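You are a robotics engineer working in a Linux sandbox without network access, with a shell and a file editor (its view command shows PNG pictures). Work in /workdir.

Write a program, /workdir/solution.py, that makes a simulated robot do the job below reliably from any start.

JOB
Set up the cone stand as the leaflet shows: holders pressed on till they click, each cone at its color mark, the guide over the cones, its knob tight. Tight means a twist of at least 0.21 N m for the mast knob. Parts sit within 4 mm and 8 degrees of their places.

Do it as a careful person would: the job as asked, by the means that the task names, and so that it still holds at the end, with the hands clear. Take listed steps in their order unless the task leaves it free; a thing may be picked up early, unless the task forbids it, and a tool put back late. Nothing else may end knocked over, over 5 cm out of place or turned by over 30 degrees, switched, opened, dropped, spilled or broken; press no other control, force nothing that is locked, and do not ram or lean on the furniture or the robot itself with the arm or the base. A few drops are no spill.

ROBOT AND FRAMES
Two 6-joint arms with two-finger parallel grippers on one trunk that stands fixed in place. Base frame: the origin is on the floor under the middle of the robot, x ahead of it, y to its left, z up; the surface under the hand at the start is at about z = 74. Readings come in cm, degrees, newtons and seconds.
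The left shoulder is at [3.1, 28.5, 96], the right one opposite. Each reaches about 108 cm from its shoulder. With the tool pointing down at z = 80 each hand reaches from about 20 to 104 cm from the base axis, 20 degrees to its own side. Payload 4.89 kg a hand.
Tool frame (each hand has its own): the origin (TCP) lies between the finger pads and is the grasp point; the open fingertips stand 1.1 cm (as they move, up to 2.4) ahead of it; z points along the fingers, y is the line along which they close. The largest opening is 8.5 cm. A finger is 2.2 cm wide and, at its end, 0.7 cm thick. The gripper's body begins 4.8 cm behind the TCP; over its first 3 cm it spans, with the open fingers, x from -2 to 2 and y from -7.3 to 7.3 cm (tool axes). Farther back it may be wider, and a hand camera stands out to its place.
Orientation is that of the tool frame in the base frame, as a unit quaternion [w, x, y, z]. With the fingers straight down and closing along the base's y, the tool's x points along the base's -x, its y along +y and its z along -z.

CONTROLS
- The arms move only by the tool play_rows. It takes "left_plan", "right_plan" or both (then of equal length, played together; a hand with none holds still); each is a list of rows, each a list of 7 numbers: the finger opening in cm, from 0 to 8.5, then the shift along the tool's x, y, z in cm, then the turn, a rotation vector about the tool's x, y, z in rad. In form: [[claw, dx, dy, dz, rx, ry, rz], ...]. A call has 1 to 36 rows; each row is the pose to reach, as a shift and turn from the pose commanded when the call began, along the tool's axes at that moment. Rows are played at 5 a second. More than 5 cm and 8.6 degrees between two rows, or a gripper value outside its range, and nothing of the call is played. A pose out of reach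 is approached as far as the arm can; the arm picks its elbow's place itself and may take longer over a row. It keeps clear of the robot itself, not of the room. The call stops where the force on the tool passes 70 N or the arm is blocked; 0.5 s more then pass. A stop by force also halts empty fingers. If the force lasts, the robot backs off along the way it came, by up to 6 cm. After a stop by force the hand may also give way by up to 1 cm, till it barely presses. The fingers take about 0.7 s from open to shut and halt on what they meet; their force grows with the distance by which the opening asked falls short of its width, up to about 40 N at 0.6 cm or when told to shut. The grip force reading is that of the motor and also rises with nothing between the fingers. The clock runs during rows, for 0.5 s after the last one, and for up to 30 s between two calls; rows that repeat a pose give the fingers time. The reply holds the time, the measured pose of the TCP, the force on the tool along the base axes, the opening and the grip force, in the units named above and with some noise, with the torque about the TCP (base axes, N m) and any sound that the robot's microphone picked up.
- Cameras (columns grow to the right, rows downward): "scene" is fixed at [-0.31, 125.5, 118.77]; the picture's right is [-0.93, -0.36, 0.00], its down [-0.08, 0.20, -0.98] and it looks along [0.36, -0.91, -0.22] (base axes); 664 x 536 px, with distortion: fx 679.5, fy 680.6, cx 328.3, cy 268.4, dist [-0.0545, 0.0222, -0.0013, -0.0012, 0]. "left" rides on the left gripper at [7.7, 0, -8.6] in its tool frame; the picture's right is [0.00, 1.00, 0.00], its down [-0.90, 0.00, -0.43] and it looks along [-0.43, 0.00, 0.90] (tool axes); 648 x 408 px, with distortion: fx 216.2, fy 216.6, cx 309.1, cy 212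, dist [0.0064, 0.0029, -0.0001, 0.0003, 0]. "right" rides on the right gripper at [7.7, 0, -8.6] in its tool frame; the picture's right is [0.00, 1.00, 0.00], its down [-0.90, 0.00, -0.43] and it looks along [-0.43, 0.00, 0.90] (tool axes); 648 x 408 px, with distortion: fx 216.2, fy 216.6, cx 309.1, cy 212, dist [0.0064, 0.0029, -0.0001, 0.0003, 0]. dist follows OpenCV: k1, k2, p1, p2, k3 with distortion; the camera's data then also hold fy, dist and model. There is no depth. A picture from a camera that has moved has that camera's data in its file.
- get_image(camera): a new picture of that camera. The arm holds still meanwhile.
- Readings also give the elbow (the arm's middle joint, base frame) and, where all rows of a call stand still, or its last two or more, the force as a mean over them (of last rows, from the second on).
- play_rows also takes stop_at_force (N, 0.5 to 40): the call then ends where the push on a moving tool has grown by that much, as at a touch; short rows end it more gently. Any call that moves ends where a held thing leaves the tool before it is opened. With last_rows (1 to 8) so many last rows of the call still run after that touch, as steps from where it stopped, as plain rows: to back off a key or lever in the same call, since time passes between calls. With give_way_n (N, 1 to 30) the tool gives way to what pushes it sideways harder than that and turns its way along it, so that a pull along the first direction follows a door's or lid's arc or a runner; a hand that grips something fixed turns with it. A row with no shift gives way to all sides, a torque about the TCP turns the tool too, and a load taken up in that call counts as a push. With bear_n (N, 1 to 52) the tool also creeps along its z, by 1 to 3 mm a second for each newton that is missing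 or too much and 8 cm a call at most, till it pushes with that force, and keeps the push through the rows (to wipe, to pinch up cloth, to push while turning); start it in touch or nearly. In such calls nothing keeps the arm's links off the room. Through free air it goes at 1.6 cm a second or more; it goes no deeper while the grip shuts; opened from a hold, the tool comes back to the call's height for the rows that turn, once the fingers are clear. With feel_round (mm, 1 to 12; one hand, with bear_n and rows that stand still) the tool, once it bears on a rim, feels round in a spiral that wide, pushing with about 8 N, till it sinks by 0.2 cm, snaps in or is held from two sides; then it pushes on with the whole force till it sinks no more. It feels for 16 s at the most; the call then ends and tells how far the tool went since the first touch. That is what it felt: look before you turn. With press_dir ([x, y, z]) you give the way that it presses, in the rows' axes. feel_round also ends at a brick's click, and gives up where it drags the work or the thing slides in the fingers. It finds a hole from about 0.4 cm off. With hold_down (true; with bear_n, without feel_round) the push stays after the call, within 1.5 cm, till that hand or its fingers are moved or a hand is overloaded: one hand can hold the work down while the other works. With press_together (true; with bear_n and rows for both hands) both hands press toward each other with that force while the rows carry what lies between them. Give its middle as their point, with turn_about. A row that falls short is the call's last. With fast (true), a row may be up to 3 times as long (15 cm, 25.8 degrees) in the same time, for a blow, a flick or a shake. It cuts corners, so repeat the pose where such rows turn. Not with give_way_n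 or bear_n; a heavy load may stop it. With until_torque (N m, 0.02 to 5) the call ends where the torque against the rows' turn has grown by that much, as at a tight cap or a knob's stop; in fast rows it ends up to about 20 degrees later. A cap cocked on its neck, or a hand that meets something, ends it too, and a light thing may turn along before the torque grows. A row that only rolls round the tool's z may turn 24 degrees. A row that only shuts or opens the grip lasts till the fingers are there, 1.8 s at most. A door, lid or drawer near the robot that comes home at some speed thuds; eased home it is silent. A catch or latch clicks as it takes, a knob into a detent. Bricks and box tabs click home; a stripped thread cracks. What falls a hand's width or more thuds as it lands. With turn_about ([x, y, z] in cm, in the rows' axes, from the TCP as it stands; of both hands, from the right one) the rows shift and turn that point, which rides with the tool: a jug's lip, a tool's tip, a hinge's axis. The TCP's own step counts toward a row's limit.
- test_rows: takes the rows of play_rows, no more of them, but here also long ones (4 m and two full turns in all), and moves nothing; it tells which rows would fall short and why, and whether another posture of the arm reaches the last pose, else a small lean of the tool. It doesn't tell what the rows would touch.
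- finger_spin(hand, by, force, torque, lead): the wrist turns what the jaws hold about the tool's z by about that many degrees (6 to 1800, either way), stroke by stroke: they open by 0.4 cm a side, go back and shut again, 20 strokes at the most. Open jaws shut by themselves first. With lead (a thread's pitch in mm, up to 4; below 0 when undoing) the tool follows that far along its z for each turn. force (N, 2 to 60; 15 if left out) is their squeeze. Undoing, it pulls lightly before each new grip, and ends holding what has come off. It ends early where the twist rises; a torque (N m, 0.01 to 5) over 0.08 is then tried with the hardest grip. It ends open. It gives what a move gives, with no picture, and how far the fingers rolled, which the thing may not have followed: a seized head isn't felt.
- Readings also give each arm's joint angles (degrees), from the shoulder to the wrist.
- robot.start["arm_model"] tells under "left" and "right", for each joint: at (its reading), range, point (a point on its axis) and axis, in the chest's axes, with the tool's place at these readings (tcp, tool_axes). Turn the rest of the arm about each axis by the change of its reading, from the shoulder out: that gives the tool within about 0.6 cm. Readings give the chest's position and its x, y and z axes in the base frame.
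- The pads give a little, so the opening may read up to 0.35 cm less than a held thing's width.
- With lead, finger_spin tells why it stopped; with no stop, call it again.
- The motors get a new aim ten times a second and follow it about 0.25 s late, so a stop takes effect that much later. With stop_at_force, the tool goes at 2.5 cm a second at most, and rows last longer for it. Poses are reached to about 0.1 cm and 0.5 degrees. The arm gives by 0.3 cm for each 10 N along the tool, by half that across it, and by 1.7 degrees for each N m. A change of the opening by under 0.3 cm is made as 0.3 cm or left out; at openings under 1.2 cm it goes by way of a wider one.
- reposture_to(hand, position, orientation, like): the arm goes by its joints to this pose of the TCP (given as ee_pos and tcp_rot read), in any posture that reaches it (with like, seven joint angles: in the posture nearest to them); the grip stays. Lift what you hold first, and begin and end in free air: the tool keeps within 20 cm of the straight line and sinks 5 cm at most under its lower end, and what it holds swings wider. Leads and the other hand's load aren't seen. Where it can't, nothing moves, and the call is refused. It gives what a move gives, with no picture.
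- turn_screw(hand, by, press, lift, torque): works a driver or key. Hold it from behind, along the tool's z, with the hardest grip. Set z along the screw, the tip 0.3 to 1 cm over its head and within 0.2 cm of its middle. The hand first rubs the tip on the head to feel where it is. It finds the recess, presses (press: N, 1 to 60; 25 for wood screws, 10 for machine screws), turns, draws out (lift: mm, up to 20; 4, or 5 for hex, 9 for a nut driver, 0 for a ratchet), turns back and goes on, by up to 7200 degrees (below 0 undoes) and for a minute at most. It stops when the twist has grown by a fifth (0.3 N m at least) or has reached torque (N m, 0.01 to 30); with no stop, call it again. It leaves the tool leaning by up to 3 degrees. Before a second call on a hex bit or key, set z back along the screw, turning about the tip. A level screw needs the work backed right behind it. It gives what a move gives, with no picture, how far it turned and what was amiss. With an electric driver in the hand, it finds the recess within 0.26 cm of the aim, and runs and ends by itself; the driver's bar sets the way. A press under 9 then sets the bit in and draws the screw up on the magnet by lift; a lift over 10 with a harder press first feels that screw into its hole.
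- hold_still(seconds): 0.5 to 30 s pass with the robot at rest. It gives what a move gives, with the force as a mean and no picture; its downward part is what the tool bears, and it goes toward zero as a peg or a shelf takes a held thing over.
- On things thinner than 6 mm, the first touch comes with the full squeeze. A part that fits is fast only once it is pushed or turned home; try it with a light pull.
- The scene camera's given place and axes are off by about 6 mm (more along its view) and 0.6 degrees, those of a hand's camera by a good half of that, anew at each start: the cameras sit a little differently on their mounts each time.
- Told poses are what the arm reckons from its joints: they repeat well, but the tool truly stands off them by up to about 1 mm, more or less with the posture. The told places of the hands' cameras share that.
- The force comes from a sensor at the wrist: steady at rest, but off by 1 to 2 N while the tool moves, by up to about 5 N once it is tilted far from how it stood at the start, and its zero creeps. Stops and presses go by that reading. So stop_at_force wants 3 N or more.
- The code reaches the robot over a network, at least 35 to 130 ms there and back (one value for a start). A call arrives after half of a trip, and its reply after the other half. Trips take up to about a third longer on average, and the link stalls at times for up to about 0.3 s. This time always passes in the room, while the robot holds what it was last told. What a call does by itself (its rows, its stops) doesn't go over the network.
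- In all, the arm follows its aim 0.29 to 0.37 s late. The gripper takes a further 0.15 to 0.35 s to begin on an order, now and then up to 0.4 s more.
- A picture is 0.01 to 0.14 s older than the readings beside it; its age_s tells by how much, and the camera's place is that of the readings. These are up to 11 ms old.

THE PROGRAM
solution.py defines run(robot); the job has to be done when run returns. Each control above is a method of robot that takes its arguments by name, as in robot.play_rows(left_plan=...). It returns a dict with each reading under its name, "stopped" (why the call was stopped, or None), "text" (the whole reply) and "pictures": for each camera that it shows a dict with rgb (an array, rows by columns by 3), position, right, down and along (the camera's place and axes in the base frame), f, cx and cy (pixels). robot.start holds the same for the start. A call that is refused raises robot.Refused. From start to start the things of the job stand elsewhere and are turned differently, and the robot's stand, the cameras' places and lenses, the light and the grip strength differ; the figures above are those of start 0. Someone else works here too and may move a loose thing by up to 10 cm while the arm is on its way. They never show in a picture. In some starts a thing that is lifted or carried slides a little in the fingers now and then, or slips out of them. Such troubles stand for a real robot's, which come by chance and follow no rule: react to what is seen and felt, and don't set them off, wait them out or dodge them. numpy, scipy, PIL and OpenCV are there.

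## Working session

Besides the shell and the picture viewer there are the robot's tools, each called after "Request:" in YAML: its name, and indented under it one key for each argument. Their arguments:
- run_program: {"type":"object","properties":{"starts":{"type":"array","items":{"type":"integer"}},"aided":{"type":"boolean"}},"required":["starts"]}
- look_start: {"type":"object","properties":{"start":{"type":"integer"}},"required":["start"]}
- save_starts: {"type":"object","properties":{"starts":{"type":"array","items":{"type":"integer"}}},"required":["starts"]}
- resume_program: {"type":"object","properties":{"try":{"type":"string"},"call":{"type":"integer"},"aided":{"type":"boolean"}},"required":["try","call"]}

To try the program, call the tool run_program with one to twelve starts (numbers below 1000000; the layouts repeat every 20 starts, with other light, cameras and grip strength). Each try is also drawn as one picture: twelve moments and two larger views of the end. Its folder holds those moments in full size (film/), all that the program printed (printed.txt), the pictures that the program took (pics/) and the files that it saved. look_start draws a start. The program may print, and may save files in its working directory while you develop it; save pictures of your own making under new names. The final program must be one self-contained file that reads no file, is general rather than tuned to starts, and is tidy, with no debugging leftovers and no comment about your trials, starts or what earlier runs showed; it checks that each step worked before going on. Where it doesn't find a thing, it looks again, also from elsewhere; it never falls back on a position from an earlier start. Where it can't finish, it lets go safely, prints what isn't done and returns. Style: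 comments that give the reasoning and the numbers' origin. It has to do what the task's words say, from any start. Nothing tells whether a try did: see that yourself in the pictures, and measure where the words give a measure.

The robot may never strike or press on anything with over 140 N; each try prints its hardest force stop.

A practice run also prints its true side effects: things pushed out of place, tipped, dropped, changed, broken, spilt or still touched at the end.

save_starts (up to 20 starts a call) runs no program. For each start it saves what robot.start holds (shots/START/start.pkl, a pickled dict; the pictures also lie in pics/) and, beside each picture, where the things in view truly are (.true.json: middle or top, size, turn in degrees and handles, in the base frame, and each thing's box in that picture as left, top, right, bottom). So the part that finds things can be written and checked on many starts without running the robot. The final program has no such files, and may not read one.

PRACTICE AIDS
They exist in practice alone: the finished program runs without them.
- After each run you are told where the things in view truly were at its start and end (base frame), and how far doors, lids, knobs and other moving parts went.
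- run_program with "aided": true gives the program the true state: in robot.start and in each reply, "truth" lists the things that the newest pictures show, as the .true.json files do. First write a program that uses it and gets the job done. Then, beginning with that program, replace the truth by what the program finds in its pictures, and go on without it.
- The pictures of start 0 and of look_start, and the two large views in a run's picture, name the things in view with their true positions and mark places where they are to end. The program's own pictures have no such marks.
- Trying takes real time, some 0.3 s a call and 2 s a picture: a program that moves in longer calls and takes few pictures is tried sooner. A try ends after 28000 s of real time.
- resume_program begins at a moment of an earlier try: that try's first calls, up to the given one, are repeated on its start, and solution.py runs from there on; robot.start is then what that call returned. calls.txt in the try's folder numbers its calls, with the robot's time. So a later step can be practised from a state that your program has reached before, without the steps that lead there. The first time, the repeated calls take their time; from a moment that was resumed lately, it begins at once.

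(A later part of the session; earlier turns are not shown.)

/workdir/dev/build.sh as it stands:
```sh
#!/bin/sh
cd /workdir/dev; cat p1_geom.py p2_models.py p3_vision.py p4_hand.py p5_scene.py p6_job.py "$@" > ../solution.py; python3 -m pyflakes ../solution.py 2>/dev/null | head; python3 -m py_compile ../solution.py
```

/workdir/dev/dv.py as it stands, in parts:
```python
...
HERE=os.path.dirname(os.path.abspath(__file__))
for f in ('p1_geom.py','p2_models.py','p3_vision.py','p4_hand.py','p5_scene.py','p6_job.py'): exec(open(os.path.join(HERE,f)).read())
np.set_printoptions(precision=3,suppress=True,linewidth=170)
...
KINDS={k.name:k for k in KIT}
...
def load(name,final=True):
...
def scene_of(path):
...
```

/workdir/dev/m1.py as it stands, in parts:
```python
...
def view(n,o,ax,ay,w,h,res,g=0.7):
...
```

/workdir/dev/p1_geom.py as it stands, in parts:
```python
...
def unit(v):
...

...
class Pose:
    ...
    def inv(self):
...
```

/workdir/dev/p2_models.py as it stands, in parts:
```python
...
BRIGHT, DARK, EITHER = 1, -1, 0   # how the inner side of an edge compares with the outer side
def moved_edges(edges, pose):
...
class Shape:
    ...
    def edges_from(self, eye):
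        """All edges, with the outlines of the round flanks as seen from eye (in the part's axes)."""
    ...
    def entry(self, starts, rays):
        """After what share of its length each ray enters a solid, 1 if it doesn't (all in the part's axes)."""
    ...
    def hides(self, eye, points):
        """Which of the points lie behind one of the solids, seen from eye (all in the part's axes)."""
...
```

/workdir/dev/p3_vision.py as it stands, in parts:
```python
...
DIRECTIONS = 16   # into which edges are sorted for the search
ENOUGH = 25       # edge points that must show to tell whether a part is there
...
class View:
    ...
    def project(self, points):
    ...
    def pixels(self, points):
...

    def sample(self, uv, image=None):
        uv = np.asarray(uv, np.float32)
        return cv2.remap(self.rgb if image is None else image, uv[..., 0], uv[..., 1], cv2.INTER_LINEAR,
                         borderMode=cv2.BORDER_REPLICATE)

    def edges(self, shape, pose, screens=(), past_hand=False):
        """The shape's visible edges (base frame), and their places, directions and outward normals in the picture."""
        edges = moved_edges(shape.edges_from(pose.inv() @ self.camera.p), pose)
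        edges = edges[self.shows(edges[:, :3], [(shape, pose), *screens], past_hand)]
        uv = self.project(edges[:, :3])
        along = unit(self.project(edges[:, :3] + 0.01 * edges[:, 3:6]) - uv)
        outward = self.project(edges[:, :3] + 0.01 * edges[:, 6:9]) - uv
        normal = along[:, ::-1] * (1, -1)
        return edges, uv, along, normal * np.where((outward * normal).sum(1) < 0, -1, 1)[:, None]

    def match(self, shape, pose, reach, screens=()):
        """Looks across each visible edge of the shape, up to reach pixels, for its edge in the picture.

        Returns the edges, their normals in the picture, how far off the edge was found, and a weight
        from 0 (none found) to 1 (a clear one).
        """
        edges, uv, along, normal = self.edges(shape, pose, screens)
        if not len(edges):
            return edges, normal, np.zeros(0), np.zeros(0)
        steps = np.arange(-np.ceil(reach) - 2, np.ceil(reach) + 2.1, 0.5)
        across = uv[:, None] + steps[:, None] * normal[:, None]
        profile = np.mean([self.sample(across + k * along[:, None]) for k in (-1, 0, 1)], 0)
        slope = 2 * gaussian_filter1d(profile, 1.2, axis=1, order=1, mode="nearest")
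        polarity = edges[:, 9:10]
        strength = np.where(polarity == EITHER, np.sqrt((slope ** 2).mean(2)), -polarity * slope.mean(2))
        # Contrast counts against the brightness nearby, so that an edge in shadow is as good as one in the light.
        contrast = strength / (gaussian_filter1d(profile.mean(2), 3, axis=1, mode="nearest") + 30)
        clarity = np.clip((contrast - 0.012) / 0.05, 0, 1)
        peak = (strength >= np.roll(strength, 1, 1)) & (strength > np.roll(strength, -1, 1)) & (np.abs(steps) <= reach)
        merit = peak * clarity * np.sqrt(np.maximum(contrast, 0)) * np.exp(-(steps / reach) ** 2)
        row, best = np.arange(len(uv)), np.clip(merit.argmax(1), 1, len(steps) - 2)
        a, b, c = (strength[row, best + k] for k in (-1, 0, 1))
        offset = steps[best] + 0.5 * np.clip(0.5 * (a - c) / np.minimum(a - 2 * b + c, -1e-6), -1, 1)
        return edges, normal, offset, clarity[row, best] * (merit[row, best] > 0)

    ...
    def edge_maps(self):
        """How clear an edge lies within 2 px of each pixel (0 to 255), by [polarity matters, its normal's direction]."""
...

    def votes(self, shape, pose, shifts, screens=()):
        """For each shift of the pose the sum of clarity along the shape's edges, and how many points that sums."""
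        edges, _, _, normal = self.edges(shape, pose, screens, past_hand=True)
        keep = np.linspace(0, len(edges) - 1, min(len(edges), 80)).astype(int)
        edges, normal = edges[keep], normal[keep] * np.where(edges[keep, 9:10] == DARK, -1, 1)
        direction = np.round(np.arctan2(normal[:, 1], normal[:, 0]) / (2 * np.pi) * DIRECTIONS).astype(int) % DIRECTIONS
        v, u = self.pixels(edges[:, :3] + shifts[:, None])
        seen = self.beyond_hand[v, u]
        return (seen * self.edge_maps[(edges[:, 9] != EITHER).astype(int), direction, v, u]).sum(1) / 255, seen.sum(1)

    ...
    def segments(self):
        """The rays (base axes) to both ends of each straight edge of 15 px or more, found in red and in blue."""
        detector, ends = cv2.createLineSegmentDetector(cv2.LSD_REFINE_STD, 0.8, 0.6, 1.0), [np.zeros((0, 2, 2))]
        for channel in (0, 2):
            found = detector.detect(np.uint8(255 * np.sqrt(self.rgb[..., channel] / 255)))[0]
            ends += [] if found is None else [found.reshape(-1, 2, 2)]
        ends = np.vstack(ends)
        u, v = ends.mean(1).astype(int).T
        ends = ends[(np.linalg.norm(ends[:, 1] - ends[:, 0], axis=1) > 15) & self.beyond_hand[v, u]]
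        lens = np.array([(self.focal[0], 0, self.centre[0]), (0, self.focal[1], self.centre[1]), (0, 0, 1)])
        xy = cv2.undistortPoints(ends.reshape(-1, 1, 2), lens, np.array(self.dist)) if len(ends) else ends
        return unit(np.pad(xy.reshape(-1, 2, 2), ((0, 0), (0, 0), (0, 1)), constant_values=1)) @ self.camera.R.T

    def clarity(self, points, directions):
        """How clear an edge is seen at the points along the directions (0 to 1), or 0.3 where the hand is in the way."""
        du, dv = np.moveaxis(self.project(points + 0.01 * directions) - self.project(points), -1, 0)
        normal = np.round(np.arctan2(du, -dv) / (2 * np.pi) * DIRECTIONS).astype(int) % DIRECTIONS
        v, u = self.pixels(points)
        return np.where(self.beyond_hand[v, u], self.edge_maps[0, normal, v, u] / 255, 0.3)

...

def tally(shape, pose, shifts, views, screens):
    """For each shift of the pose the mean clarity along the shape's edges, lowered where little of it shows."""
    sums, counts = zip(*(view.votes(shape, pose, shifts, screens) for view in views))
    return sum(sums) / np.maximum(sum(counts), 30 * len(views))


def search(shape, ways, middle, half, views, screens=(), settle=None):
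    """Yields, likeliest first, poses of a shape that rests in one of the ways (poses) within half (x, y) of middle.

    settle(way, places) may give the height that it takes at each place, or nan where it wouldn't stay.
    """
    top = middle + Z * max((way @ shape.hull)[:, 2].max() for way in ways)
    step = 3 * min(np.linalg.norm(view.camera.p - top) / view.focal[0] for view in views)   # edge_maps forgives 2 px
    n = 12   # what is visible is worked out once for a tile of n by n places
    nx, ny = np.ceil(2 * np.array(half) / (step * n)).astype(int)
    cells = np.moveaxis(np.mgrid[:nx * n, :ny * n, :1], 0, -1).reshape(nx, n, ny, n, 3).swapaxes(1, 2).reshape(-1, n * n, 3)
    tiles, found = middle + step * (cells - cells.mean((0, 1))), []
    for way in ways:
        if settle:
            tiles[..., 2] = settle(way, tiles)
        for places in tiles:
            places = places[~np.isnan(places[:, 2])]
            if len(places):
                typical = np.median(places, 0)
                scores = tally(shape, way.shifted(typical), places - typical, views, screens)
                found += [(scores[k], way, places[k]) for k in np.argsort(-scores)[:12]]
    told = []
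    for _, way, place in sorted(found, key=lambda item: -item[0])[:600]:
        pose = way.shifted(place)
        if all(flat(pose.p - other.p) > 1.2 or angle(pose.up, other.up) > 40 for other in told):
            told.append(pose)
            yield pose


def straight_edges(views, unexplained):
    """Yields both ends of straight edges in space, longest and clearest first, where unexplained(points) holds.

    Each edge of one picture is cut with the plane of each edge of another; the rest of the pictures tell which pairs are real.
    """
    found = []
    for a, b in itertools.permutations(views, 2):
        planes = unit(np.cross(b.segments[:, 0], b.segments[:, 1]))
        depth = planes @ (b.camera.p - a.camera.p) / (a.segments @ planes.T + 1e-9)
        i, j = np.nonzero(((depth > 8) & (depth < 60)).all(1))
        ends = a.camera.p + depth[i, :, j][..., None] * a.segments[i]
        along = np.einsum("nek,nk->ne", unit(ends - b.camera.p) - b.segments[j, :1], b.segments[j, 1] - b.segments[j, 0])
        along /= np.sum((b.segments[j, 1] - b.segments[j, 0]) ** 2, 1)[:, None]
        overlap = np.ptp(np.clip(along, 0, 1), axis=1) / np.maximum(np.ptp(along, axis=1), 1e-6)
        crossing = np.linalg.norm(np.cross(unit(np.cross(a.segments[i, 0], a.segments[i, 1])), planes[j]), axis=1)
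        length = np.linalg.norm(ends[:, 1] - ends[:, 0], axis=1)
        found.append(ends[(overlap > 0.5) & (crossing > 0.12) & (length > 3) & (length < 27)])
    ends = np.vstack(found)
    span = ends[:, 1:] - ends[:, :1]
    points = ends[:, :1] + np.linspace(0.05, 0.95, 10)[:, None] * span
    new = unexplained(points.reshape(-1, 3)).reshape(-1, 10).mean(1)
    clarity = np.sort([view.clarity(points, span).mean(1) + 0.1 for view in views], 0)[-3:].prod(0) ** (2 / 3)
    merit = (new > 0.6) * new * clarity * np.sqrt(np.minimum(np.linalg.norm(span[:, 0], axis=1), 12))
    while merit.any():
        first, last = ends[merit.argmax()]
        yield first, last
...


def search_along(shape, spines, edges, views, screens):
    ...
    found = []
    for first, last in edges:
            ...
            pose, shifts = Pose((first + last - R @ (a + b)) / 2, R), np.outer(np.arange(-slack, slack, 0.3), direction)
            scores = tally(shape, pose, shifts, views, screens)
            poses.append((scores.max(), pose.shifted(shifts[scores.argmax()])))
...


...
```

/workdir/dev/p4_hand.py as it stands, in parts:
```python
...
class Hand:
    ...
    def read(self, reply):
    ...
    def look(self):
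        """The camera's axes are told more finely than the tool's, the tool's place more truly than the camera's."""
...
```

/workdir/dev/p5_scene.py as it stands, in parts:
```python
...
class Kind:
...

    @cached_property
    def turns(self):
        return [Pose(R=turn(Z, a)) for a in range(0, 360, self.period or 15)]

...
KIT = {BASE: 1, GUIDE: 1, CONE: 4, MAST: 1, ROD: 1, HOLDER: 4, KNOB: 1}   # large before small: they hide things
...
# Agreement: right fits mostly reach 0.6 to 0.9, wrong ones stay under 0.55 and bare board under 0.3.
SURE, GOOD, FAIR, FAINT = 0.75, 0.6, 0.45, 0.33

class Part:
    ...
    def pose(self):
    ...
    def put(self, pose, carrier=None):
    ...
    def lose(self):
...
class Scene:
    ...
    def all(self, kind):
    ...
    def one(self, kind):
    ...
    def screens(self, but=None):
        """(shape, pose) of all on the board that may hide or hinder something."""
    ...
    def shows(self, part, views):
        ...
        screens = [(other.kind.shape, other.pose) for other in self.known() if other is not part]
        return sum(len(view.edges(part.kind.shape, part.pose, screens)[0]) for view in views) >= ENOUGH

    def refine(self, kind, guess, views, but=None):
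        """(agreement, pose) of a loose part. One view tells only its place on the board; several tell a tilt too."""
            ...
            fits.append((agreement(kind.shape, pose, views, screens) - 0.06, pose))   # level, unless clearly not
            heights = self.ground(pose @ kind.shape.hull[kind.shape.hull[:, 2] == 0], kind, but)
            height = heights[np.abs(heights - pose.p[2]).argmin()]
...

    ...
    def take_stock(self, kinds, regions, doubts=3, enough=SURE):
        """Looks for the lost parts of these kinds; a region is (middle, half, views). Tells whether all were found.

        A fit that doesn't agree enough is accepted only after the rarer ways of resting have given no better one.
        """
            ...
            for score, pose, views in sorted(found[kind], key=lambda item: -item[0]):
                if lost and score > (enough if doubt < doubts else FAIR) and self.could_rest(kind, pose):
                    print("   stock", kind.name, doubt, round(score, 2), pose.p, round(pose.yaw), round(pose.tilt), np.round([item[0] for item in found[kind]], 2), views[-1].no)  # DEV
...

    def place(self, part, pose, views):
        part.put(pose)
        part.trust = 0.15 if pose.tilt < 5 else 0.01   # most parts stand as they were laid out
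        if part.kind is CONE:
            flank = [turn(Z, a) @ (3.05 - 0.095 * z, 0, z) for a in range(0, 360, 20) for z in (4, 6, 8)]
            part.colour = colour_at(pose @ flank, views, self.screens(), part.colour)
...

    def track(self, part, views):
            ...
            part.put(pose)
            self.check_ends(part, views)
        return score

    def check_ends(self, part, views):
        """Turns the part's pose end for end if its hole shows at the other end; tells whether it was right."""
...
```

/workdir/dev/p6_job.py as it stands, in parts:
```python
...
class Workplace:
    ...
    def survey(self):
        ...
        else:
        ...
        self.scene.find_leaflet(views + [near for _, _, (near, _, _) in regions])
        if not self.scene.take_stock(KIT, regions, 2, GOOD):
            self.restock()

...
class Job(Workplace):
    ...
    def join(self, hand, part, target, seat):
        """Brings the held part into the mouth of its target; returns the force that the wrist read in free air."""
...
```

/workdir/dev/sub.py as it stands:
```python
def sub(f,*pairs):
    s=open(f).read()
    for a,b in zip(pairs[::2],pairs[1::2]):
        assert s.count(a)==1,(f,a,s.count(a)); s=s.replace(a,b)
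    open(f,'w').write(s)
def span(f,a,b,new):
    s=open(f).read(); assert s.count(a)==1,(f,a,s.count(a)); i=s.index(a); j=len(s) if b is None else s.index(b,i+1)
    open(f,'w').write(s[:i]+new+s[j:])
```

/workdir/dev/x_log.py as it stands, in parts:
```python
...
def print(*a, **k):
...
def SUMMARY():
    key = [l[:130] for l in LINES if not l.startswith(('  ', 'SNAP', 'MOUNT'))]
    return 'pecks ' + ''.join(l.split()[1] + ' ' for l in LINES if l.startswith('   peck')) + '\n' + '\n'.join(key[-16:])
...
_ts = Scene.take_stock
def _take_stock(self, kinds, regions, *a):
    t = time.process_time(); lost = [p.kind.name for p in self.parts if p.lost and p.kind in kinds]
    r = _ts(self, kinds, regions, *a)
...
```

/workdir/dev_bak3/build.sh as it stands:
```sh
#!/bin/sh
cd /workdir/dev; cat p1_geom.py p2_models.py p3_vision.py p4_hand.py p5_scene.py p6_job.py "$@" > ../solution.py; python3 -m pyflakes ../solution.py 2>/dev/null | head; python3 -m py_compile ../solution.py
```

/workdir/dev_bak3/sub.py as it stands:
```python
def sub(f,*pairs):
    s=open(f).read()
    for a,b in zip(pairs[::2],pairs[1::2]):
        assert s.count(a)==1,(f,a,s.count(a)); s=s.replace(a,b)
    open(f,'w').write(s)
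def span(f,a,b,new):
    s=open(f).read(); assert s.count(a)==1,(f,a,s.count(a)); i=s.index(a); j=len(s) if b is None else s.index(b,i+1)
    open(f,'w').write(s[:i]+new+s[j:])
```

```bash
cd /workdir/dev; python3 - <<'EOF'
from sub import *
sub('p5_scene.py','kind.shape.hull[:, 2] == 0]','kind.shape.hull[:, 2] < 0.01]',
'(enough if doubt < doubts else FAIR)','(FAIR if doubt == doubts else SURE if doubt else enough)',
'''        A fit that doesn't agree enough is accepted only after the rarer ways of resting have given no better one.''',
'''        A fit is accepted at once if it is sure, or agrees enough in the usual way of resting; else only
        after the rarer ways have given no better one.''')
sub('p6_job.py','take_stock(KIT, regions, 2, GOOD)','take_stock(KIT, regions, enough=GOOD)')
EOF
grep -E "stock|truth|track|Troub" ../runs/027_start16/dev.txt | sed -n '22,60p' | cut -c1-200;  grep -E "stock knob|truth knob" ../runs/027_start18/dev.txt | cut -c1-200
```

```text
   truth rod off [ 0.   0.  -0.1] tilt 0 at [82.0, -24.0, 82.7]
   stock holder 0 0.87 [ 72.902 -16.604  74.831] 0 0 [0.36 0.87 0.81 0.8  0.39] 19
   truth holder off [ 0. -0. -0.] tilt 0 at [72.9, -16.6, 77.1]
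   stock holder 0 0.81 [ 69.88  -32.11   74.823] 0 0 [0.36 0.87 0.81 0.8  0.39] 19
   truth holder off [ 0.1 -0.  -0. ] tilt 0 at [69.8, -32.1, 77.1]
   stock holder 0 0.8 [ 61.477 -31.639  74.813] 0 0 [0.36 0.87 0.81 0.8  0.39] 19
   truth holder off [ 0.1 -0.  -0. ] tilt 0 at [61.4, -31.6, 77.1]
   stock knob 0 0.89 [ 62.496 -11.868  74.824] 0 0 [0.38 0.39 0.89 0.41] 19
   truth knob off [-0.  -0.1 -0.1] tilt 0 at [62.5, -11.8, 75.8]
   stock holder 2 0.46 [93.135 19.375 79.594] -80 107 [0.36 0.87 0.81 0.8  0.39 0.46 0.37 0.34 0.43 0.4  0.34 0.37] 10
   truth holder off [20.5 33.8  1.8] tilt 0 at [72.9, -16.6, 77.1]
   take_stock ['cone', 'cone', 'cone'] True 90 s
   track holder 0.91 [ 72.952 -16.594  74.832] 0.4 0.0 20
   track holder 0.85 [ 72.952 -16.58   74.816] 0.4 0.0 20
   track holder 0.79 [ 72.948 -16.571  74.812] 0.4 0.0 22
   track holder 0.14 [93.267 19.452 79.536] -81.0 109.8 28
Trouble with the holder: it isn't where it was.
   track cone 0.81 [80.46  27.121 74.798] 0.5 0.0 32
   take_stock ['holder'] False 118 s
   stock knob 2 0.6 [56.157 10.626 76.182] 0 95 [0.35 0.45 0.34 0.34 0.54 0.35 0.35 0.47 0.5  0.39 0.34 0.39 0.39 0.37 0.39 0.44 0.42 0.52 0.6  0.5  0.55] 19
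   truth knob off [ 2.3 18.7  0.6] tilt 33 at [54.8, -8.1, 75.5]
```

```bash
cd /workdir/dev; cat > t11.py <<'EOF'
exec(open('dv.py').read())
import cProfile,pstats
run,name=sys.argv[1:3]; V=load(run); snap=sorted(int(f.split('_')[-1][:-4]) for f in glob.glob(f'../runs/{run}/snap_*'))[0]
sc=scene_of(f'{run}/snap_{snap}.pkl'); vs=[v for v in V if 'look_over' in v.tag][3:6]
p=max(sc.all(KINDS[name]),key=lambda p:p.pose.tilt); p.lose(); t=time.time()
cProfile.run("sc.take_stock(KIT,[(sc.board@(0,-24,0),(22,26),vs)],enough=GOOD)",'/tmp/prof')
print(time.time()-t); pstats.Stats('/tmp/prof').sort_stats('cumtime').print_stats(16)
EOF
python3 t11.py 027_start16 holder > /tmp/o1.txt & python3 t11.py 027_start18 knob > /tmp/o2.txt; wait; cut -c1-170 /tmp/o1.txt | grep -v '^$'; head -3 /tmp/o2.txt | cut -c1-250
```

```text
   stock holder 3 0.74 [ 54.665 -23.236  74.557] -180 17 [0.39 0.34 0.37 0.74 0.38] 19
184.94718956947327
Sat Dec 26 05:48:00 2026    /tmp/prof
         43989764 function calls (43989755 primitive calls) in 184.944 seconds
   Ordered by: cumulative time
   List reduced from 331 to 16 due to restriction <16>
   ncalls  tottime  percall  cumtime  percall filename:lineno(function)
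        1    0.000    0.000  184.944  184.944 {built-in method builtins.exec}
        1    0.000    0.000  184.943  184.943 <string>:1(<module>)
        1    0.058    0.058  184.943  184.943 <string>:296(take_stock)
        3    0.001    0.000  172.008   57.336 <string>:276(verify)
       30    0.000    0.000  165.687    5.523 <string>:278(<genexpr>)
       38    1.144    0.030  165.564    4.357 <string>:219(search)
    14346    0.350    0.000  156.971    0.011 <string>:213(tally)
    57384    0.261    0.000  156.436    0.003 <string>:215(<genexpr>)
    43038   10.044    0.000  156.175    0.004 <string>:117(votes)
    43773    3.308    0.000  130.027    0.003 <string>:65(edges)
    43773    9.133    0.000   89.727    0.002 <string>:48(shows)
   701106   11.753    0.000   66.146    0.000 <string>:118(hides)
   117236   29.598    0.000   42.796    0.000 <string>:107(entry)
   177612   13.647    0.000   25.696    0.000 <string>:23(project)
  3222259   21.446    0.000   21.446    0.000 {method 'reduce' of 'numpy.ufunc' objects}
    43773    5.412    0.000   18.474    0.000 <string>:92(edges_from)
   stock knob 3 0.68 [54.245 -8.11  76.044] -1 132 [0.54 0.35 0.35 0.44 0.42 0.52 0.6  0.5  0.55 0.48 0.68 0.53 0.54 0.53 0.51 0.54 0.44 0.42 0.34 0.44] 19
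155.20604586601257
Sat Dec 26 05:47:30 2026    /tmp/prof
```

```bash
cd /workdir/dev; cat > /tmp/e5.py <<'EOF'
import sys; sys.path.insert(0,'/workdir/dev')
from sub import *
span('p3_vision.py','''    @cached_property
    def beyond_hand''','''    def sample(''','''    def rays(self, uv):
        """The directions (base axes) in which the pixels look."""
        lens = np.array([(self.focal[0], 0, self.centre[0]), (0, self.focal[1], self.centre[1]), (0, 0, 1)])
        xy = cv2.undistortPoints(np.reshape(uv, (-1, 1, 2)).astype(float), lens, np.array(self.dist))[:, 0]
        return unit(np.c_[xy, np.ones(len(xy))]) @ self.camera.R.T

    def sight(self, screens=()):
        """For each pixel how far (up to 200) it sees before the hand or a screen is in the way; 0 at the border."""
        rows, columns = self.rgb.shape[:2]
        uv = np.mgrid[1.5:columns:4, 1.5:rows:4].T
        rays = 200 * self.rays(uv)
        shares = [shape.entry(pose.inv() @ self.camera.p, rays @ pose.R) for shape, pose in (self.hand, *screens)]
        return np.pad(np.kron(np.min(shares, 0).reshape(uv.shape[:2]), np.full((4, 4), 200))[4:rows - 4, 4:columns - 4], 4)

    @cached_property
    def beyond_hand(self):
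        return self.sight() > 100

    def shows(self, points, screens=()):
        """Which points lie in the picture and aren't hidden by the hand or by the (shape, pose) screens."""
        uv = self.project(points)
        seen = (points - self.camera.p) @ self.camera.R[:, 2] > 2
        seen &= ((uv > 4) & (uv < np.array(self.rgb.shape[1::-1]) - 5)).all(1)
        for shape, pose in (self.hand, *screens):
            back = pose.inv()
            seen[seen] = ~shape.hides(back @ self.camera.p, back @ points[seen])
        return seen

''')
span('p3_vision.py','''    def edges(self''','''    def match(''','''    def edges(self, shape, pose):
        """The edges (base frame) that the shape turns to the camera."""
        eye = pose.inv() @ self.camera.p
        edges = shape.edges_from(eye)
        return moved_edges(edges[~shape.hides(eye, edges[:, :3])], pose)

    def trace(self, edges):
        """The edges' places, directions and outward normals in the picture."""
        uv, ahead, outside = self.project(edges[:, :3] + 0.01 * np.array([0 * edges[:, :3], edges[:, 3:6], edges[:, 6:9]]))
        along = unit(ahead - uv)
        normal = along[:, ::-1] * (1, -1)
        return uv, along, normal * np.where(((outside - uv) * normal).sum(1) < 0, -1, 1)[:, None]

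''')
sub('p3_vision.py','''        edges, uv, along, normal = self.edges(shape, pose, screens)
''','''        edges = self.edges(shape, pose)
        edges = edges[self.shows(edges[:, :3], screens)]
        uv, along, normal = self.trace(edges)
''')
span('p3_vision.py','''    def votes(self''','''    @cached_property
    def segments''','''    def votes(self, shape, pose, shifts, sight):
        """For each shift of the pose the sum of clarity along the shape's edges, and how many points that sums."""
        edges = self.edges(shape, pose)
        edges = edges[np.linspace(0, len(edges) - 1, min(len(edges), 80)).astype(int)]
        normal = self.trace(edges)[2] * np.where(edges[:, 9:10] == DARK, -1, 1)
        direction = np.round(np.arctan2(normal[:, 1], normal[:, 0]) / (2 * np.pi) * DIRECTIONS).astype(int) % DIRECTIONS
        points = edges[:, :3] + shifts[:, None]
        v, u = self.pixels(points)
        seen = sight[v, u] > np.linalg.norm(points - self.camera.p, axis=2) - 0.3
        return (seen * self.edge_maps[(edges[:, 9] != EITHER).astype(int), direction, v, u]).sum(1) / 255, seen.sum(1)

''')
span('p3_vision.py','''        lens = np.array([(self.focal[0], 0, self.centre[0]), (0, self.focal[1], self.centre[1]), (0, 0, 1)])
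        xy = cv2.undistortPoints(ends''','''    def clarity(''','''        return self.rays(ends).reshape(-1, 2, 3) if len(ends) else np.zeros((0, 2, 3))

''')
sub('p3_vision.py','def tally(shape, pose, shifts, views, screens):','def tally(shape, pose, shifts, views, sights):',
'view.votes(shape, pose, shifts, screens) for view in views))','view.votes(shape, pose, shifts, sight) for view, sight in zip(views, sights)))',
'''    tiles, found = middle + step * (cells - cells.mean((0, 1))), []
''','''    tiles, found = middle + step * (cells - cells.mean((0, 1))), []
    sights = [view.sight(screens) for view in views]
''','places - typical, views, screens)','places - typical, views, sights)',
'''    found = []
    for first, last in edges:''','''    found, sights = [], [view.sight(screens) for view in views]
    for first, last in edges:''','scores = tally(shape, pose, shifts, views, screens)','scores = tally(shape, pose, shifts, views, sights)',
'''    n = 12   # what is visible is worked out once for a tile of n by n places''','''    n = 16   # which edges face a camera is worked out once for a tile of n by n places''')
sub('p5_scene.py','''sum(len(view.edges(part.kind.shape, part.pose, screens)[0]) for view in views) >= ENOUGH''',
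'''sum(view.shows(view.edges(part.kind.shape, part.pose)[:, :3], screens).sum() for view in views) >= ENOUGH''',
'''            self.check_ends(part, views)
        return score''','''            if not self.check_ends(part, views):
                part.put(self.refine(kind, part.pose, views, part)[1])
        return score''',
'''   # most parts stand as they were laid out
''','''   # most parts stand as they were laid out
        self.check_ends(part, views)
''')
EOF
python3 /tmp/e5.py; python3 t11.py 027_start16 holder > /tmp/o1.txt & python3 t11.py 027_start18 knob > /tmp/o2.txt; wait; cut -c1-170 /tmp/o1.txt | grep -v '^$'; head -6 /tmp/o2.txt | cut -c1-250
```

```text
   stock holder 3 0.74 [ 54.665 -23.236  74.557] -180 17 [0.39 0.37 0.74 0.37] 19
91.41057467460632
Sat Dec 26 05:50:06 2026    /tmp/prof
         13219750 function calls (13219743 primitive calls) in 91.403 seconds
   Ordered by: cumulative time
   List reduced from 333 to 16 due to restriction <16>
   ncalls  tottime  percall  cumtime  percall filename:lineno(function)
        1    0.000    0.000   91.403   91.403 {built-in method builtins.exec}
        1    0.000    0.000   91.403   91.403 <string>:1(<module>)
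        1    0.044    0.044   91.403   91.403 <string>:296(take_stock)
        3    0.000    0.000   78.663   26.221 <string>:276(verify)
       30    0.000    0.000   74.048    2.468 <string>:278(<genexpr>)
       38    0.743    0.020   73.945    1.946 <string>:228(search)
     9798    0.224    0.000   61.714    0.006 <string>:222(tally)
    39192    0.142    0.000   61.364    0.002 <string>:224(<genexpr>)
    29394   10.585    0.000   61.222    0.002 <string>:127(votes)
    32509   18.111    0.001   25.758    0.001 <string>:107(entry)
    30129    0.737    0.000   24.713    0.001 <string>:70(edges)
    62778    8.275    0.000   14.403    0.000 <string>:23(project)
   605724   13.580    0.000   13.580    0.000 {method 'reduce' of 'numpy.ufunc' objects}
    29394    0.484    0.000   12.971    0.000 <string>:33(pixels)
       30    0.137    0.005   12.725    0.424 <string>:202(ground)
        3    0.001    0.000   12.691    4.230 <string>:283(guesses)
   stock knob 3 0.68 [54.245 -8.11  76.044] -1 132 [0.54 0.35 0.35 0.44 0.42 0.52 0.5  0.6  0.57 0.5  0.48 0.68 0.53 0.54 0.53 0.54 0.51 0.43 0.44 0.42 0.35 0.44] 19
   ends True 0.03 -0.01 17
   ends True 0.02 -0.02 19
76.47256541252136
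Sat Dec 26 05:49:51 2026    /tmp/prof
```

```bash
cd /workdir/dev; python3 t9.py 026_start18:283:69:cone 026_start17:359:88:mast 026_start17:699:164:guide 2>&1 | cut -c1-200; ./build.sh x_log.py x_drop.py
```

```text
== 026_start18 283 cone [69.691 11.249 88.406] look_from<look_round
   stock cone 3 0.73 [62.12  15.701 77.684] 86 94 [0.34 0.73 0.45 0.45 0.39 0.39 0.35 0.48 0.58 0.36 0.54 0.57 0.45 0.39 0.36 0.35 0.51 0.38 0.39 0.45 0.53] 69
    True 195 s
== 026_start17 359 mast [72.594 -3.675 86.591] look_from<look_round
   stock mast 1 0.79 [71.713  4.551 78.055] 108 102 [0.42 0.5  0.54 0.66 0.66 0.63 0.58 0.79 0.48 0.78 0.45 0.4 ] 88
   ends False 0.9 -0.01 86
    True 11 s
== 026_start17 699 guide [56.247  9.696 98.337] look_from<look_round
   stock guide 3 0.7 [57.552 11.338 76.321] 51 7 [0.56 0.7  0.57 0.59 0.41 0.36] 164
    True 38 s
```

```bash
cd /workdir/dev; sed -i 's/= 0.75, 0.6, 0.45, 0.33/= 0.7, 0.6, 0.45, 0.33/' p5_scene.py; ./build.sh x_log.py x_drop.py
```

```text
(no output)
```

Request:
run_program:
  starts: [0,15,16,17,18,3]
  aided: true

```text
start 0: the program crashed; ended at 99 s after 67 calls; force stops 0; side effects: none; picture: runs/028_start0/film.png
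truly, at the start (base frame, cm): cone stand base middle [62.6, 6.7, 78.7], turned -90.0 degrees; thread cone middle [59.7, 44.8, 80.6], turned 145.0 degrees; thread cone middle [50.7, 28.5, 80.6], turned 177.0 degrees; thread cone middle [60.8, 30.3, 80.6], turned 144.0 degrees; thread cone middle [47.8, 43.5, 80.6], turned 114.0 degrees; lower mast middle [66.7, -15.3, 81.9], turned -90.0 degrees; mast rod middle [66.8, -23.3, 82.7], turned -90.0 degrees; thread guide middle [47.0, 6.6, 77.0], turned -90.0 degrees; cone holder middle [46.5, -26.8, 77.1], turned 90.0 degrees; cone holder middle [42.8, -34.9, 77.1], turned 17.0 degrees; cone holder middle [56.5, -16.0, 77.1], turned 45.0 degrees; cone holder middle [59.7, -30.9, 77.1], turned 136.0 degrees; mast knob middle [48.7, -11.9, 75.8], turned 90.0 degrees; cone stand board middle [56.0, 6.6, 75.6], turned -90.0 degrees; cone stand leaflet middle [86.6, 5.5, 87.3], turned -85.0 degrees
truly, at the end (base frame, cm): cone stand base middle [62.6, 6.7, 78.7], turned -90.0 degrees; thread cone middle [59.7, 44.8, 80.6], turned 145.0 degrees; thread cone middle [50.7, 28.5, 80.6], turned 177.0 degrees; thread cone middle [60.8, 30.3, 80.6], turned 144.0 degrees; thread cone middle [47.8, 43.5, 80.6], turned 114.0 degrees; lower mast middle [66.7, -15.3, 81.9], turned -90.0 degrees; mast rod middle [66.8, -23.3, 82.7], turned -90.0 degrees; thread guide middle [47.0, 6.6, 77.0], turned -90.0 degrees; cone holder middle [46.5, -26.8, 77.1], turned 90.0 degrees; cone holder middle [42.8, -34.9, 77.1], turned 17.0 degrees; cone holder middle [56.5, -16.0, 77.1], turned 45.0 degrees; cone holder middle [59.7, -30.9, 77.1], turned 136.0 degrees; mast knob middle [48.7, -11.9, 75.8], turned 90.0 degrees
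pecks 

Traceback (most recent call last):
  File "solution.py", line 1911, in run
    def run(robot): devrun(lambda: _run(Counted(robot)))
                    ~~~~~~^^^^^^^^^^^^^^^^^^^^^^^^^^^^^^
  File "solution.py", line 1907, in devrun
    try: f()
         ~^^
  File "solution.py", line 1911, in <lambda>
    def run(robot): devrun(lambda: _run(Counted(robot)))
                                   ~~~~^^^^^^^^^^^^^^^^
  File "solution.py", line 1832, in run
    job.assemble()
    ~~~~~~~~~~~~^^
  File "solution.py", line 1816, in assemble
    self.survey()
    ~~~~~~~~~~~^^
  File "solution.py", line 1334, in survey
    if not self.scene.take_stock(KIT, regions, enough=GOOD):
           ~~~~~~~~~~~~~~~~~~~~~^^^^^^^^^^^^^^^^^^^^^^^^^^^
TypeError: _take_stock() got an unexpected keyword argument 'enough'

start 15: the program crashed; ended at 99 s after 66 calls; force stops 0; side effects: none; picture: runs/028_start15/film.png
truly, at the start (base frame, cm): cone stand base middle [78.0, 6.0, 78.7], turned -90.0 degrees; thread cone middle [77.6, 46.5, 80.6], turned 52.0 degrees; thread cone middle [60.7, 30.4, 80.6], turned -168.0 degrees; thread cone middle [72.9, 28.1, 80.6], turned -176.0 degrees; thread cone middle [65.1, 46.9, 80.6], turned 71.0 degrees; lower mast middle [82.0, -16.0, 81.9], turned -90.0 degrees; mast rod middle [82.0, -24.0, 82.7], turned -90.0 degrees; thread guide middle [62.5, 6.0, 77.0], turned -90.0 degrees; cone holder middle [66.4, -20.8, 77.1], turned 72.0 degrees; cone holder middle [59.2, -34.8, 77.1], turned -101.0 degrees; cone holder middle [75.2, -21.6, 77.1], turned -152.0 degrees; cone holder middle [75.6, -31.5, 77.1], turned -50.0 degrees; mast knob middle [69.4, -13.0, 75.8], turned -19.0 degrees; cone stand board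 middle [71.5, 6.0, 75.6], turned -90.0 degrees
truly, at the end (base frame, cm): cone stand base middle [78.0, 6.0, 78.7], turned -90.0 degrees; thread cone middle [77.6, 46.5, 80.6], turned 52.0 degrees; thread cone middle [60.7, 30.4, 80.6], turned -168.0 degrees; thread cone middle [72.9, 28.1, 80.6], turned -176.0 degrees; thread cone middle [65.1, 46.9, 80.6], turned 71.0 degrees; lower mast middle [82.0, -16.0, 81.9], turned -90.0 degrees; mast rod middle [82.0, -24.0, 82.7], turned -90.0 degrees; thread guide middle [62.5, 6.0, 77.0], turned -90.0 degrees; cone holder middle [66.4, -20.8, 77.1], turned 72.0 degrees; cone holder middle [59.2, -34.8, 77.1], turned -101.0 degrees; cone holder middle [75.2, -21.6, 77.1], turned -152.0 degrees; cone holder middle [75.6, -31.5, 77.1], turned -50.0 degrees; mast knob middle [69.4, -13.0, 75.8], turned -19.0 degrees
pecks 

Traceback (most recent call last):
  File "solution.py", line 1911, in run
    def run(robot): devrun(lambda: _run(Counted(robot)))
                    ~~~~~~^^^^^^^^^^^^^^^^^^^^^^^^^^^^^^
  File "solution.py", line 1907, in devrun
    try: f()
         ~^^
  File "solution.py", line 1911, in <lambda>
    def run(robot): devrun(lambda: _run(Counted(robot)))
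                                   ~~~~^^^^^^^^^^^^^^^^
  File "solution.py", line 1832, in run
    job.assemble()
    ~~~~~~~~~~~~^^
  File "solution.py", line 1816, in assemble
    self.survey()
    ~~~~~~~~~~~^^
  File "solution.py", line 1334, in survey
    if not self.scene.take_stock(KIT, regions, enough=GOOD):
           ~~~~~~~~~~~~~~~~~~~~~^^^^^^^^^^^^^^^^^^^^^^^^^^^
TypeError: _take_stock() got an unexpected keyword argument 'enough'

start 16: the program crashed; ended at 96 s after 66 calls; force stops 0; side effects: none; picture: runs/028_start16/film.png
truly, at the start (base frame, cm): cone stand base middle [77.1, 3.4, 78.7], turned -87.0 degrees; thread cone middle [70.8, 38.1, 80.6], turned 158.0 degrees; thread cone middle [65.5, 29.3, 80.6], turned -102.0 degrees; thread cone middle [80.4, 27.1, 80.6], turned 98.0 degrees; thread cone middle [66.2, 47.4, 80.6], turned -42.0 degrees; lower mast middle [82.0, -16.0, 81.9], turned -90.0 degrees; mast rod middle [82.0, -24.0, 82.7], turned -90.0 degrees; thread guide middle [62.5, 6.0, 77.0], turned -90.0 degrees; cone holder middle [54.0, -23.1, 76.8], turned -81.0 degrees; cone holder middle [61.4, -31.6, 77.1], turned 128.0 degrees; cone holder middle [72.9, -16.6, 77.1], turned -9.0 degrees; cone holder middle [69.8, -32.1, 77.1], turned 123.0 degrees; mast knob middle [62.5, -11.8, 75.8], turned -145.0 degrees; cone stand board middle [71.5, 6.0, 75.6], turned -90.0 degrees
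truly, at the end (base frame, cm): cone stand base middle [77.1, 3.4, 78.7], turned -87.0 degrees; thread cone middle [70.8, 38.1, 80.6], turned 158.0 degrees; thread cone middle [65.5, 29.3, 80.6], turned -102.0 degrees; thread cone middle [80.4, 27.1, 80.6], turned 98.0 degrees; thread cone middle [66.2, 47.4, 80.6], turned -42.0 degrees; lower mast middle [82.0, -16.0, 81.9], turned -90.0 degrees; mast rod middle [82.0, -24.0, 82.7], turned -90.0 degrees; thread guide middle [62.5, 6.0, 77.0], turned -90.0 degrees; cone holder middle [54.0, -23.1, 76.8], turned -81.0 degrees; cone holder middle [61.4, -31.6, 77.1], turned 128.0 degrees; cone holder middle [72.9, -16.6, 77.1], turned -9.0 degrees; cone holder middle [69.8, -32.1, 77.1], turned 123.0 degrees; mast knob middle [62.5, -11.8, 75.8], turned -145.0 degrees
pecks 

Traceback (most recent call last):
  File "solution.py", line 1911, in run
    def run(robot): devrun(lambda: _run(Counted(robot)))
                    ~~~~~~^^^^^^^^^^^^^^^^^^^^^^^^^^^^^^
  File "solution.py", line 1907, in devrun
    try: f()
         ~^^
  File "solution.py", line 1911, in <lambda>
    def run(robot): devrun(lambda: _run(Counted(robot)))
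                                   ~~~~^^^^^^^^^^^^^^^^
  File "solution.py", line 1832, in run
    job.assemble()
    ~~~~~~~~~~~~^^
  File "solution.py", line 1816, in assemble
    self.survey()
    ~~~~~~~~~~~^^
  File "solution.py", line 1334, in survey
    if not self.scene.take_stock(KIT, regions, enough=GOOD):
           ~~~~~~~~~~~~~~~~~~~~~^^^^^^^^^^^^^^^^^^^^^^^^^^^
TypeError: _take_stock() got an unexpected keyword argument 'enough'

start 17: the program crashed; ended at 90 s after 64 calls; force stops 0; side effects: none; picture: runs/028_start17/film.png
truly, at the start (base frame, cm): cone stand base middle [68.4, 11.0, 78.7], turned -90.0 degrees; thread cone middle [70.4, 48.8, 80.6], turned 25.0 degrees; thread cone middle [50.9, 34.7, 80.6], turned -105.0 degrees; thread cone middle [69.6, 37.9, 80.6], turned -59.0 degrees; thread cone middle [54.3, 48.0, 80.6], turned -76.0 degrees; lower mast middle [72.5, -11.0, 81.9], turned -90.0 degrees; mast rod middle [72.5, -19.0, 82.7], turned -90.0 degrees; thread guide middle [52.8, 10.9, 77.0], turned -90.0 degrees; cone holder middle [48.9, -15.3, 77.1], turned -11.0 degrees; cone holder middle [47.4, -30.2, 77.1], turned 177.0 degrees; cone holder middle [62.6, -12.8, 77.1], turned -167.0 degrees; cone holder middle [64.4, -29.5, 77.1], turned 178.0 degrees; mast knob middle [54.4, -7.6, 75.8], turned 90.0 degrees; cone stand board middle [61.8, 11.0, 75.6], turned -90.0 degrees
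truly, at the end (base frame, cm): cone stand base middle [68.4, 11.0, 78.7], turned -90.0 degrees; thread cone middle [70.4, 48.8, 80.6], turned 25.0 degrees; thread cone middle [50.9, 34.7, 80.6], turned -105.0 degrees; thread cone middle [69.6, 37.9, 80.6], turned -59.0 degrees; thread cone middle [54.3, 48.0, 80.6], turned -76.0 degrees; lower mast middle [72.5, -11.0, 81.9], turned -90.0 degrees; mast rod middle [72.5, -19.0, 82.7], turned -90.0 degrees; thread guide middle [52.8, 10.9, 77.0], turned -90.0 degrees; cone holder middle [48.9, -15.3, 77.1], turned -11.0 degrees; cone holder middle [47.4, -30.2, 77.1], turned 177.0 degrees; cone holder middle [62.6, -12.8, 77.1], turned -167.0 degrees; cone holder middle [64.4, -29.5, 77.1], turned 178.0 degrees; mast knob middle [54.4, -7.6, 75.8], turned 90.0 degrees
pecks 

Traceback (most recent call last):
  File "solution.py", line 1911, in run
    def run(robot): devrun(lambda: _run(Counted(robot)))
                    ~~~~~~^^^^^^^^^^^^^^^^^^^^^^^^^^^^^^
  File "solution.py", line 1907, in devrun
    try: f()
         ~^^
  File "solution.py", line 1911, in <lambda>
    def run(robot): devrun(lambda: _run(Counted(robot)))
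                                   ~~~~^^^^^^^^^^^^^^^^
  File "solution.py", line 1832, in run
    job.assemble()
    ~~~~~~~~~~~~^^
  File "solution.py", line 1816, in assemble
    self.survey()
    ~~~~~~~~~~~^^
  File "solution.py", line 1334, in survey
    if not self.scene.take_stock(KIT, regions, enough=GOOD):
           ~~~~~~~~~~~~~~~~~~~~~^^^^^^^^^^^^^^^^^^^^^^^^^^^
TypeError: _take_stock() got an unexpected keyword argument 'enough'

start 18: the program crashed; ended at 95 s after 66 calls; force stops 0; side effects: none; picture: runs/028_start18/film.png
truly, at the start (base frame, cm): cone stand base middle [78.1, 11.0, 78.7], turned -90.0 degrees; thread cone middle [78.9, 47.2, 80.6], turned -134.0 degrees; thread cone middle [56.9, 39.7, 80.6], turned -168.0 degrees; thread cone middle [68.7, 32.0, 80.6], turned 94.0 degrees; thread cone middle [66.5, 46.0, 80.6], turned 79.0 degrees; lower mast middle [82.0, -11.0, 81.9], turned -90.0 degrees; mast rod middle [82.0, -19.0, 82.7], turned -90.0 degrees; thread guide middle [62.5, 11.0, 77.0], turned -90.0 degrees; cone holder middle [63.0, -19.0, 77.1], turned 9.0 degrees; cone holder middle [57.2, -27.2, 77.1], turned -128.0 degrees; cone holder middle [73.7, -13.5, 77.1], turned -154.0 degrees; cone holder middle [69.7, -27.9, 77.1], turned 20.0 degrees; mast knob middle [54.8, -8.1, 75.5], turned -18.0 degrees; cone stand board middle [71.5, 11.0, 75.6], turned -90.0 degrees
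truly, at the end (base frame, cm): cone stand base middle [78.1, 11.0, 78.7], turned -90.0 degrees; thread cone middle [78.9, 47.2, 80.6], turned -134.0 degrees; thread cone middle [56.9, 39.7, 80.6], turned -168.0 degrees; thread cone middle [68.7, 32.0, 80.6], turned 94.0 degrees; thread cone middle [66.5, 46.0, 80.6], turned 79.0 degrees; lower mast middle [82.0, -11.0, 81.9], turned -90.0 degrees; mast rod middle [82.0, -19.0, 82.7], turned -90.0 degrees; thread guide middle [62.5, 11.0, 77.0], turned -90.0 degrees; cone holder middle [63.0, -19.0, 77.1], turned 9.0 degrees; cone holder middle [57.2, -27.2, 77.1], turned -128.0 degrees; cone holder middle [73.7, -13.5, 77.1], turned -154.0 degrees; cone holder middle [69.7, -27.9, 77.1], turned 20.0 degrees; mast knob middle [54.8, -8.1, 75.5], turned -18.0 degrees
pecks 

Traceback (most recent call last):
  File "solution.py", line 1911, in run
    def run(robot): devrun(lambda: _run(Counted(robot)))
                    ~~~~~~^^^^^^^^^^^^^^^^^^^^^^^^^^^^^^
  File "solution.py", line 1907, in devrun
    try: f()
         ~^^
  File "solution.py", line 1911, in <lambda>
    def run(robot): devrun(lambda: _run(Counted(robot)))
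                                   ~~~~^^^^^^^^^^^^^^^^
  File "solution.py", line 1832, in run
    job.assemble()
    ~~~~~~~~~~~~^^
  File "solution.py", line 1816, in assemble
    self.survey()
    ~~~~~~~~~~~^^
  File "solution.py", line 1334, in survey
    if not self.scene.take_stock(KIT, regions, enough=GOOD):
           ~~~~~~~~~~~~~~~~~~~~~^^^^^^^^^^^^^^^^^^^^^^^^^^^
TypeError: _take_stock() got an unexpected keyword argument 'enough'

start 3: the program crashed; ended at 95 s after 66 calls; force stops 0; side effects: none; picture: runs/028_start3/film.png
truly, at the start (base frame, cm): cone stand base middle [67.8, -2.4, 78.7], turned -90.0 degrees; thread cone middle [65.2, 37.8, 80.6], turned -118.0 degrees; thread cone middle [48.3, 20.9, 80.6], turned -25.0 degrees; thread cone middle [66.1, 22.6, 80.6], turned -7.0 degrees; thread cone middle [53.7, 34.1, 80.6], turned 58.0 degrees; lower mast middle [71.9, -24.4, 81.9], turned -90.0 degrees; mast rod middle [72.0, -32.4, 82.7], turned -90.0 degrees; thread guide middle [52.3, -2.5, 77.0], turned -90.0 degrees; cone holder middle [45.5, -27.7, 77.1], turned -64.0 degrees; cone holder middle [46.1, -42.7, 77.1], turned 74.0 degrees; cone holder middle [59.7, -27.3, 77.1], turned 14.0 degrees; cone holder middle [58.3, -40.4, 77.1], turned 14.0 degrees; mast knob middle [47.3, -19.1, 75.8], turned -160.0 degrees; cone stand board middle [61.3, -2.5, 75.6], turned -90.0 degrees
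truly, at the end (base frame, cm): cone stand base middle [67.8, -2.4, 78.7], turned -90.0 degrees; thread cone middle [65.2, 37.8, 80.6], turned -118.0 degrees; thread cone middle [48.3, 20.9, 80.6], turned -25.0 degrees; thread cone middle [66.1, 22.6, 80.6], turned -7.0 degrees; thread cone middle [53.7, 34.1, 80.6], turned 58.0 degrees; lower mast middle [71.9, -24.4, 81.9], turned -90.0 degrees; mast rod middle [72.0, -32.4, 82.7], turned -90.0 degrees; thread guide middle [52.3, -2.5, 77.0], turned -90.0 degrees; cone holder middle [45.5, -27.7, 77.1], turned -64.0 degrees; cone holder middle [46.1, -42.7, 77.1], turned 74.0 degrees; cone holder middle [59.7, -27.3, 77.1], turned 14.0 degrees; cone holder middle [58.3, -40.4, 77.1], turned 14.0 degrees; mast knob middle [47.3, -19.1, 75.8], turned -160.0 degrees
pecks 

Traceback (most recent call last):
  File "solution.py", line 1911, in run
    def run(robot): devrun(lambda: _run(Counted(robot)))
                    ~~~~~~^^^^^^^^^^^^^^^^^^^^^^^^^^^^^^
  File "solution.py", line 1907, in devrun
    try: f()
         ~^^
  File "solution.py", line 1911, in <lambda>
    def run(robot): devrun(lambda: _run(Counted(robot)))
                                   ~~~~^^^^^^^^^^^^^^^^
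  File "solution.py", line 1832, in run
    job.assemble()
    ~~~~~~~~~~~~^^
  File "solution.py", line 1816, in assemble
    self.survey()
    ~~~~~~~~~~~^^
  File "solution.py", line 1334, in survey
    if not self.scene.take_stock(KIT, regions, enough=GOOD):
           ~~~~~~~~~~~~~~~~~~~~~^^^^^^^^^^^^^^^^^^^^^^^^^^^
TypeError: _take_stock() got an unexpected keyword argument 'enough'
```

```bash
cd /workdir/dev; python3 - <<'EOF'
from sub import *
sub('x_log.py','regions, *a):','regions, *a, **k):','regions, *a)\n','regions, *a, **k)\n',
'''    try: f()
    finally:''','''    try: f()
    except Exception: print('CRASH ' + ' | '.join(l.strip() for l in traceback.format_exc().split('\\n')[-8:] if '^' not in l)); open('crash.txt', 'w').write(traceback.format_exc())
    finally:''','key = [l[:130] for','key = [l[:400 if "CRASH" in l else 110] for')
EOF
./build.sh x_log.py x_drop.py; rm -rf ../runs/028_*
```

```text
(no output)
```

Request:
run_program:
  starts: [0]
  aided: true

```text
start 0: the program ran to its end; ended at 1670 s after 910 calls; force stops 0; side effects: none; picture: runs/029_start0/film.png
truly, at the start (base frame, cm): cone stand base middle [62.6, 6.7, 78.7], turned -90.0 degrees; thread cone middle [59.7, 44.8, 80.6], turned 145.0 degrees; thread cone middle [50.7, 28.5, 80.6], turned 177.0 degrees; thread cone middle [60.8, 30.3, 80.6], turned 144.0 degrees; thread cone middle [47.8, 43.5, 80.6], turned 114.0 degrees; lower mast middle [66.7, -15.3, 81.9], turned -90.0 degrees; mast rod middle [66.8, -23.3, 82.7], turned -90.0 degrees; thread guide middle [47.0, 6.6, 77.0], turned -90.0 degrees; cone holder middle [46.5, -26.8, 77.1], turned 90.0 degrees; cone holder middle [42.8, -34.9, 77.1], turned 17.0 degrees; cone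 holder middle [56.5, -16.0, 77.1], turned 45.0 degrees; cone holder middle [59.7, -30.9, 77.1], turned 136.0 degrees; mast knob middle [48.7, -11.9, 75.8], turned 90.0 degrees; cone stand board middle [56.0, 6.6, 75.6], turned -90.0 degrees; cone stand leaflet middle [86.6, 5.5, 87.3], turned -85.0 degrees
truly, at the end (base frame, cm): cone stand base middle [62.6, 6.7, 78.7], turned -89.0 degrees; thread cone middle [60.5, 17.9, 82.7], turned 146.0 degrees; thread cone middle [60.8, 10.5, 82.7], turned 133.0 degrees; thread cone middle [60.8, 3.0, 82.7], turned 96.0 degrees; thread cone middle [61.0, -4.5, 82.7], turned 69.0 degrees; lower mast middle [65.6, 14.5, 79.2], turned 109.0 degrees; mast rod middle [61.6, 26.1, 76.9], turned 109.0 degrees; thread guide middle [55.7, 39.8, 75.7], turned 90.0 degrees; cone holder middle [60.7, 10.5, 78.7], turned 41.0 degrees; cone holder middle [60.9, -4.6, 78.7], turned 46.0 degrees; cone holder middle [60.6, 17.9, 78.7], turned 45.0 degrees; cone holder middle [60.9, 2.9, 78.7], turned 107.0 degrees; mast knob middle [48.7, -11.9, 75.8], turned 90.0 degrees; cone stand board middle [56.1, 6.7, 75.6], turned -90.0 degrees
pecks 0 0 0 0 0 0 0 0 0 0 0 1 2 3 4 5 6 7 8 9 10 11 12 
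Trouble with the holder: DROPPED at [52. -1. 85.].
Trouble with the cone: DROPPED at [55. 25. 97.].
Trouble with the mast: DROPPED at [67.  7. 94.].
Trouble with the rod: DROPPED at [ 67. -23.  94.].
Trouble with the guide: DROPPED at [ 63.   3. 104.].
Trouble with the guide: it doesn't go home.
Trouble with the guide: the stand isn't where it was.
Trouble with the guide: the stand isn't where it was.
Trouble with the guide: the stand isn't where it was.
GAVE UP DEV cpu limit
```

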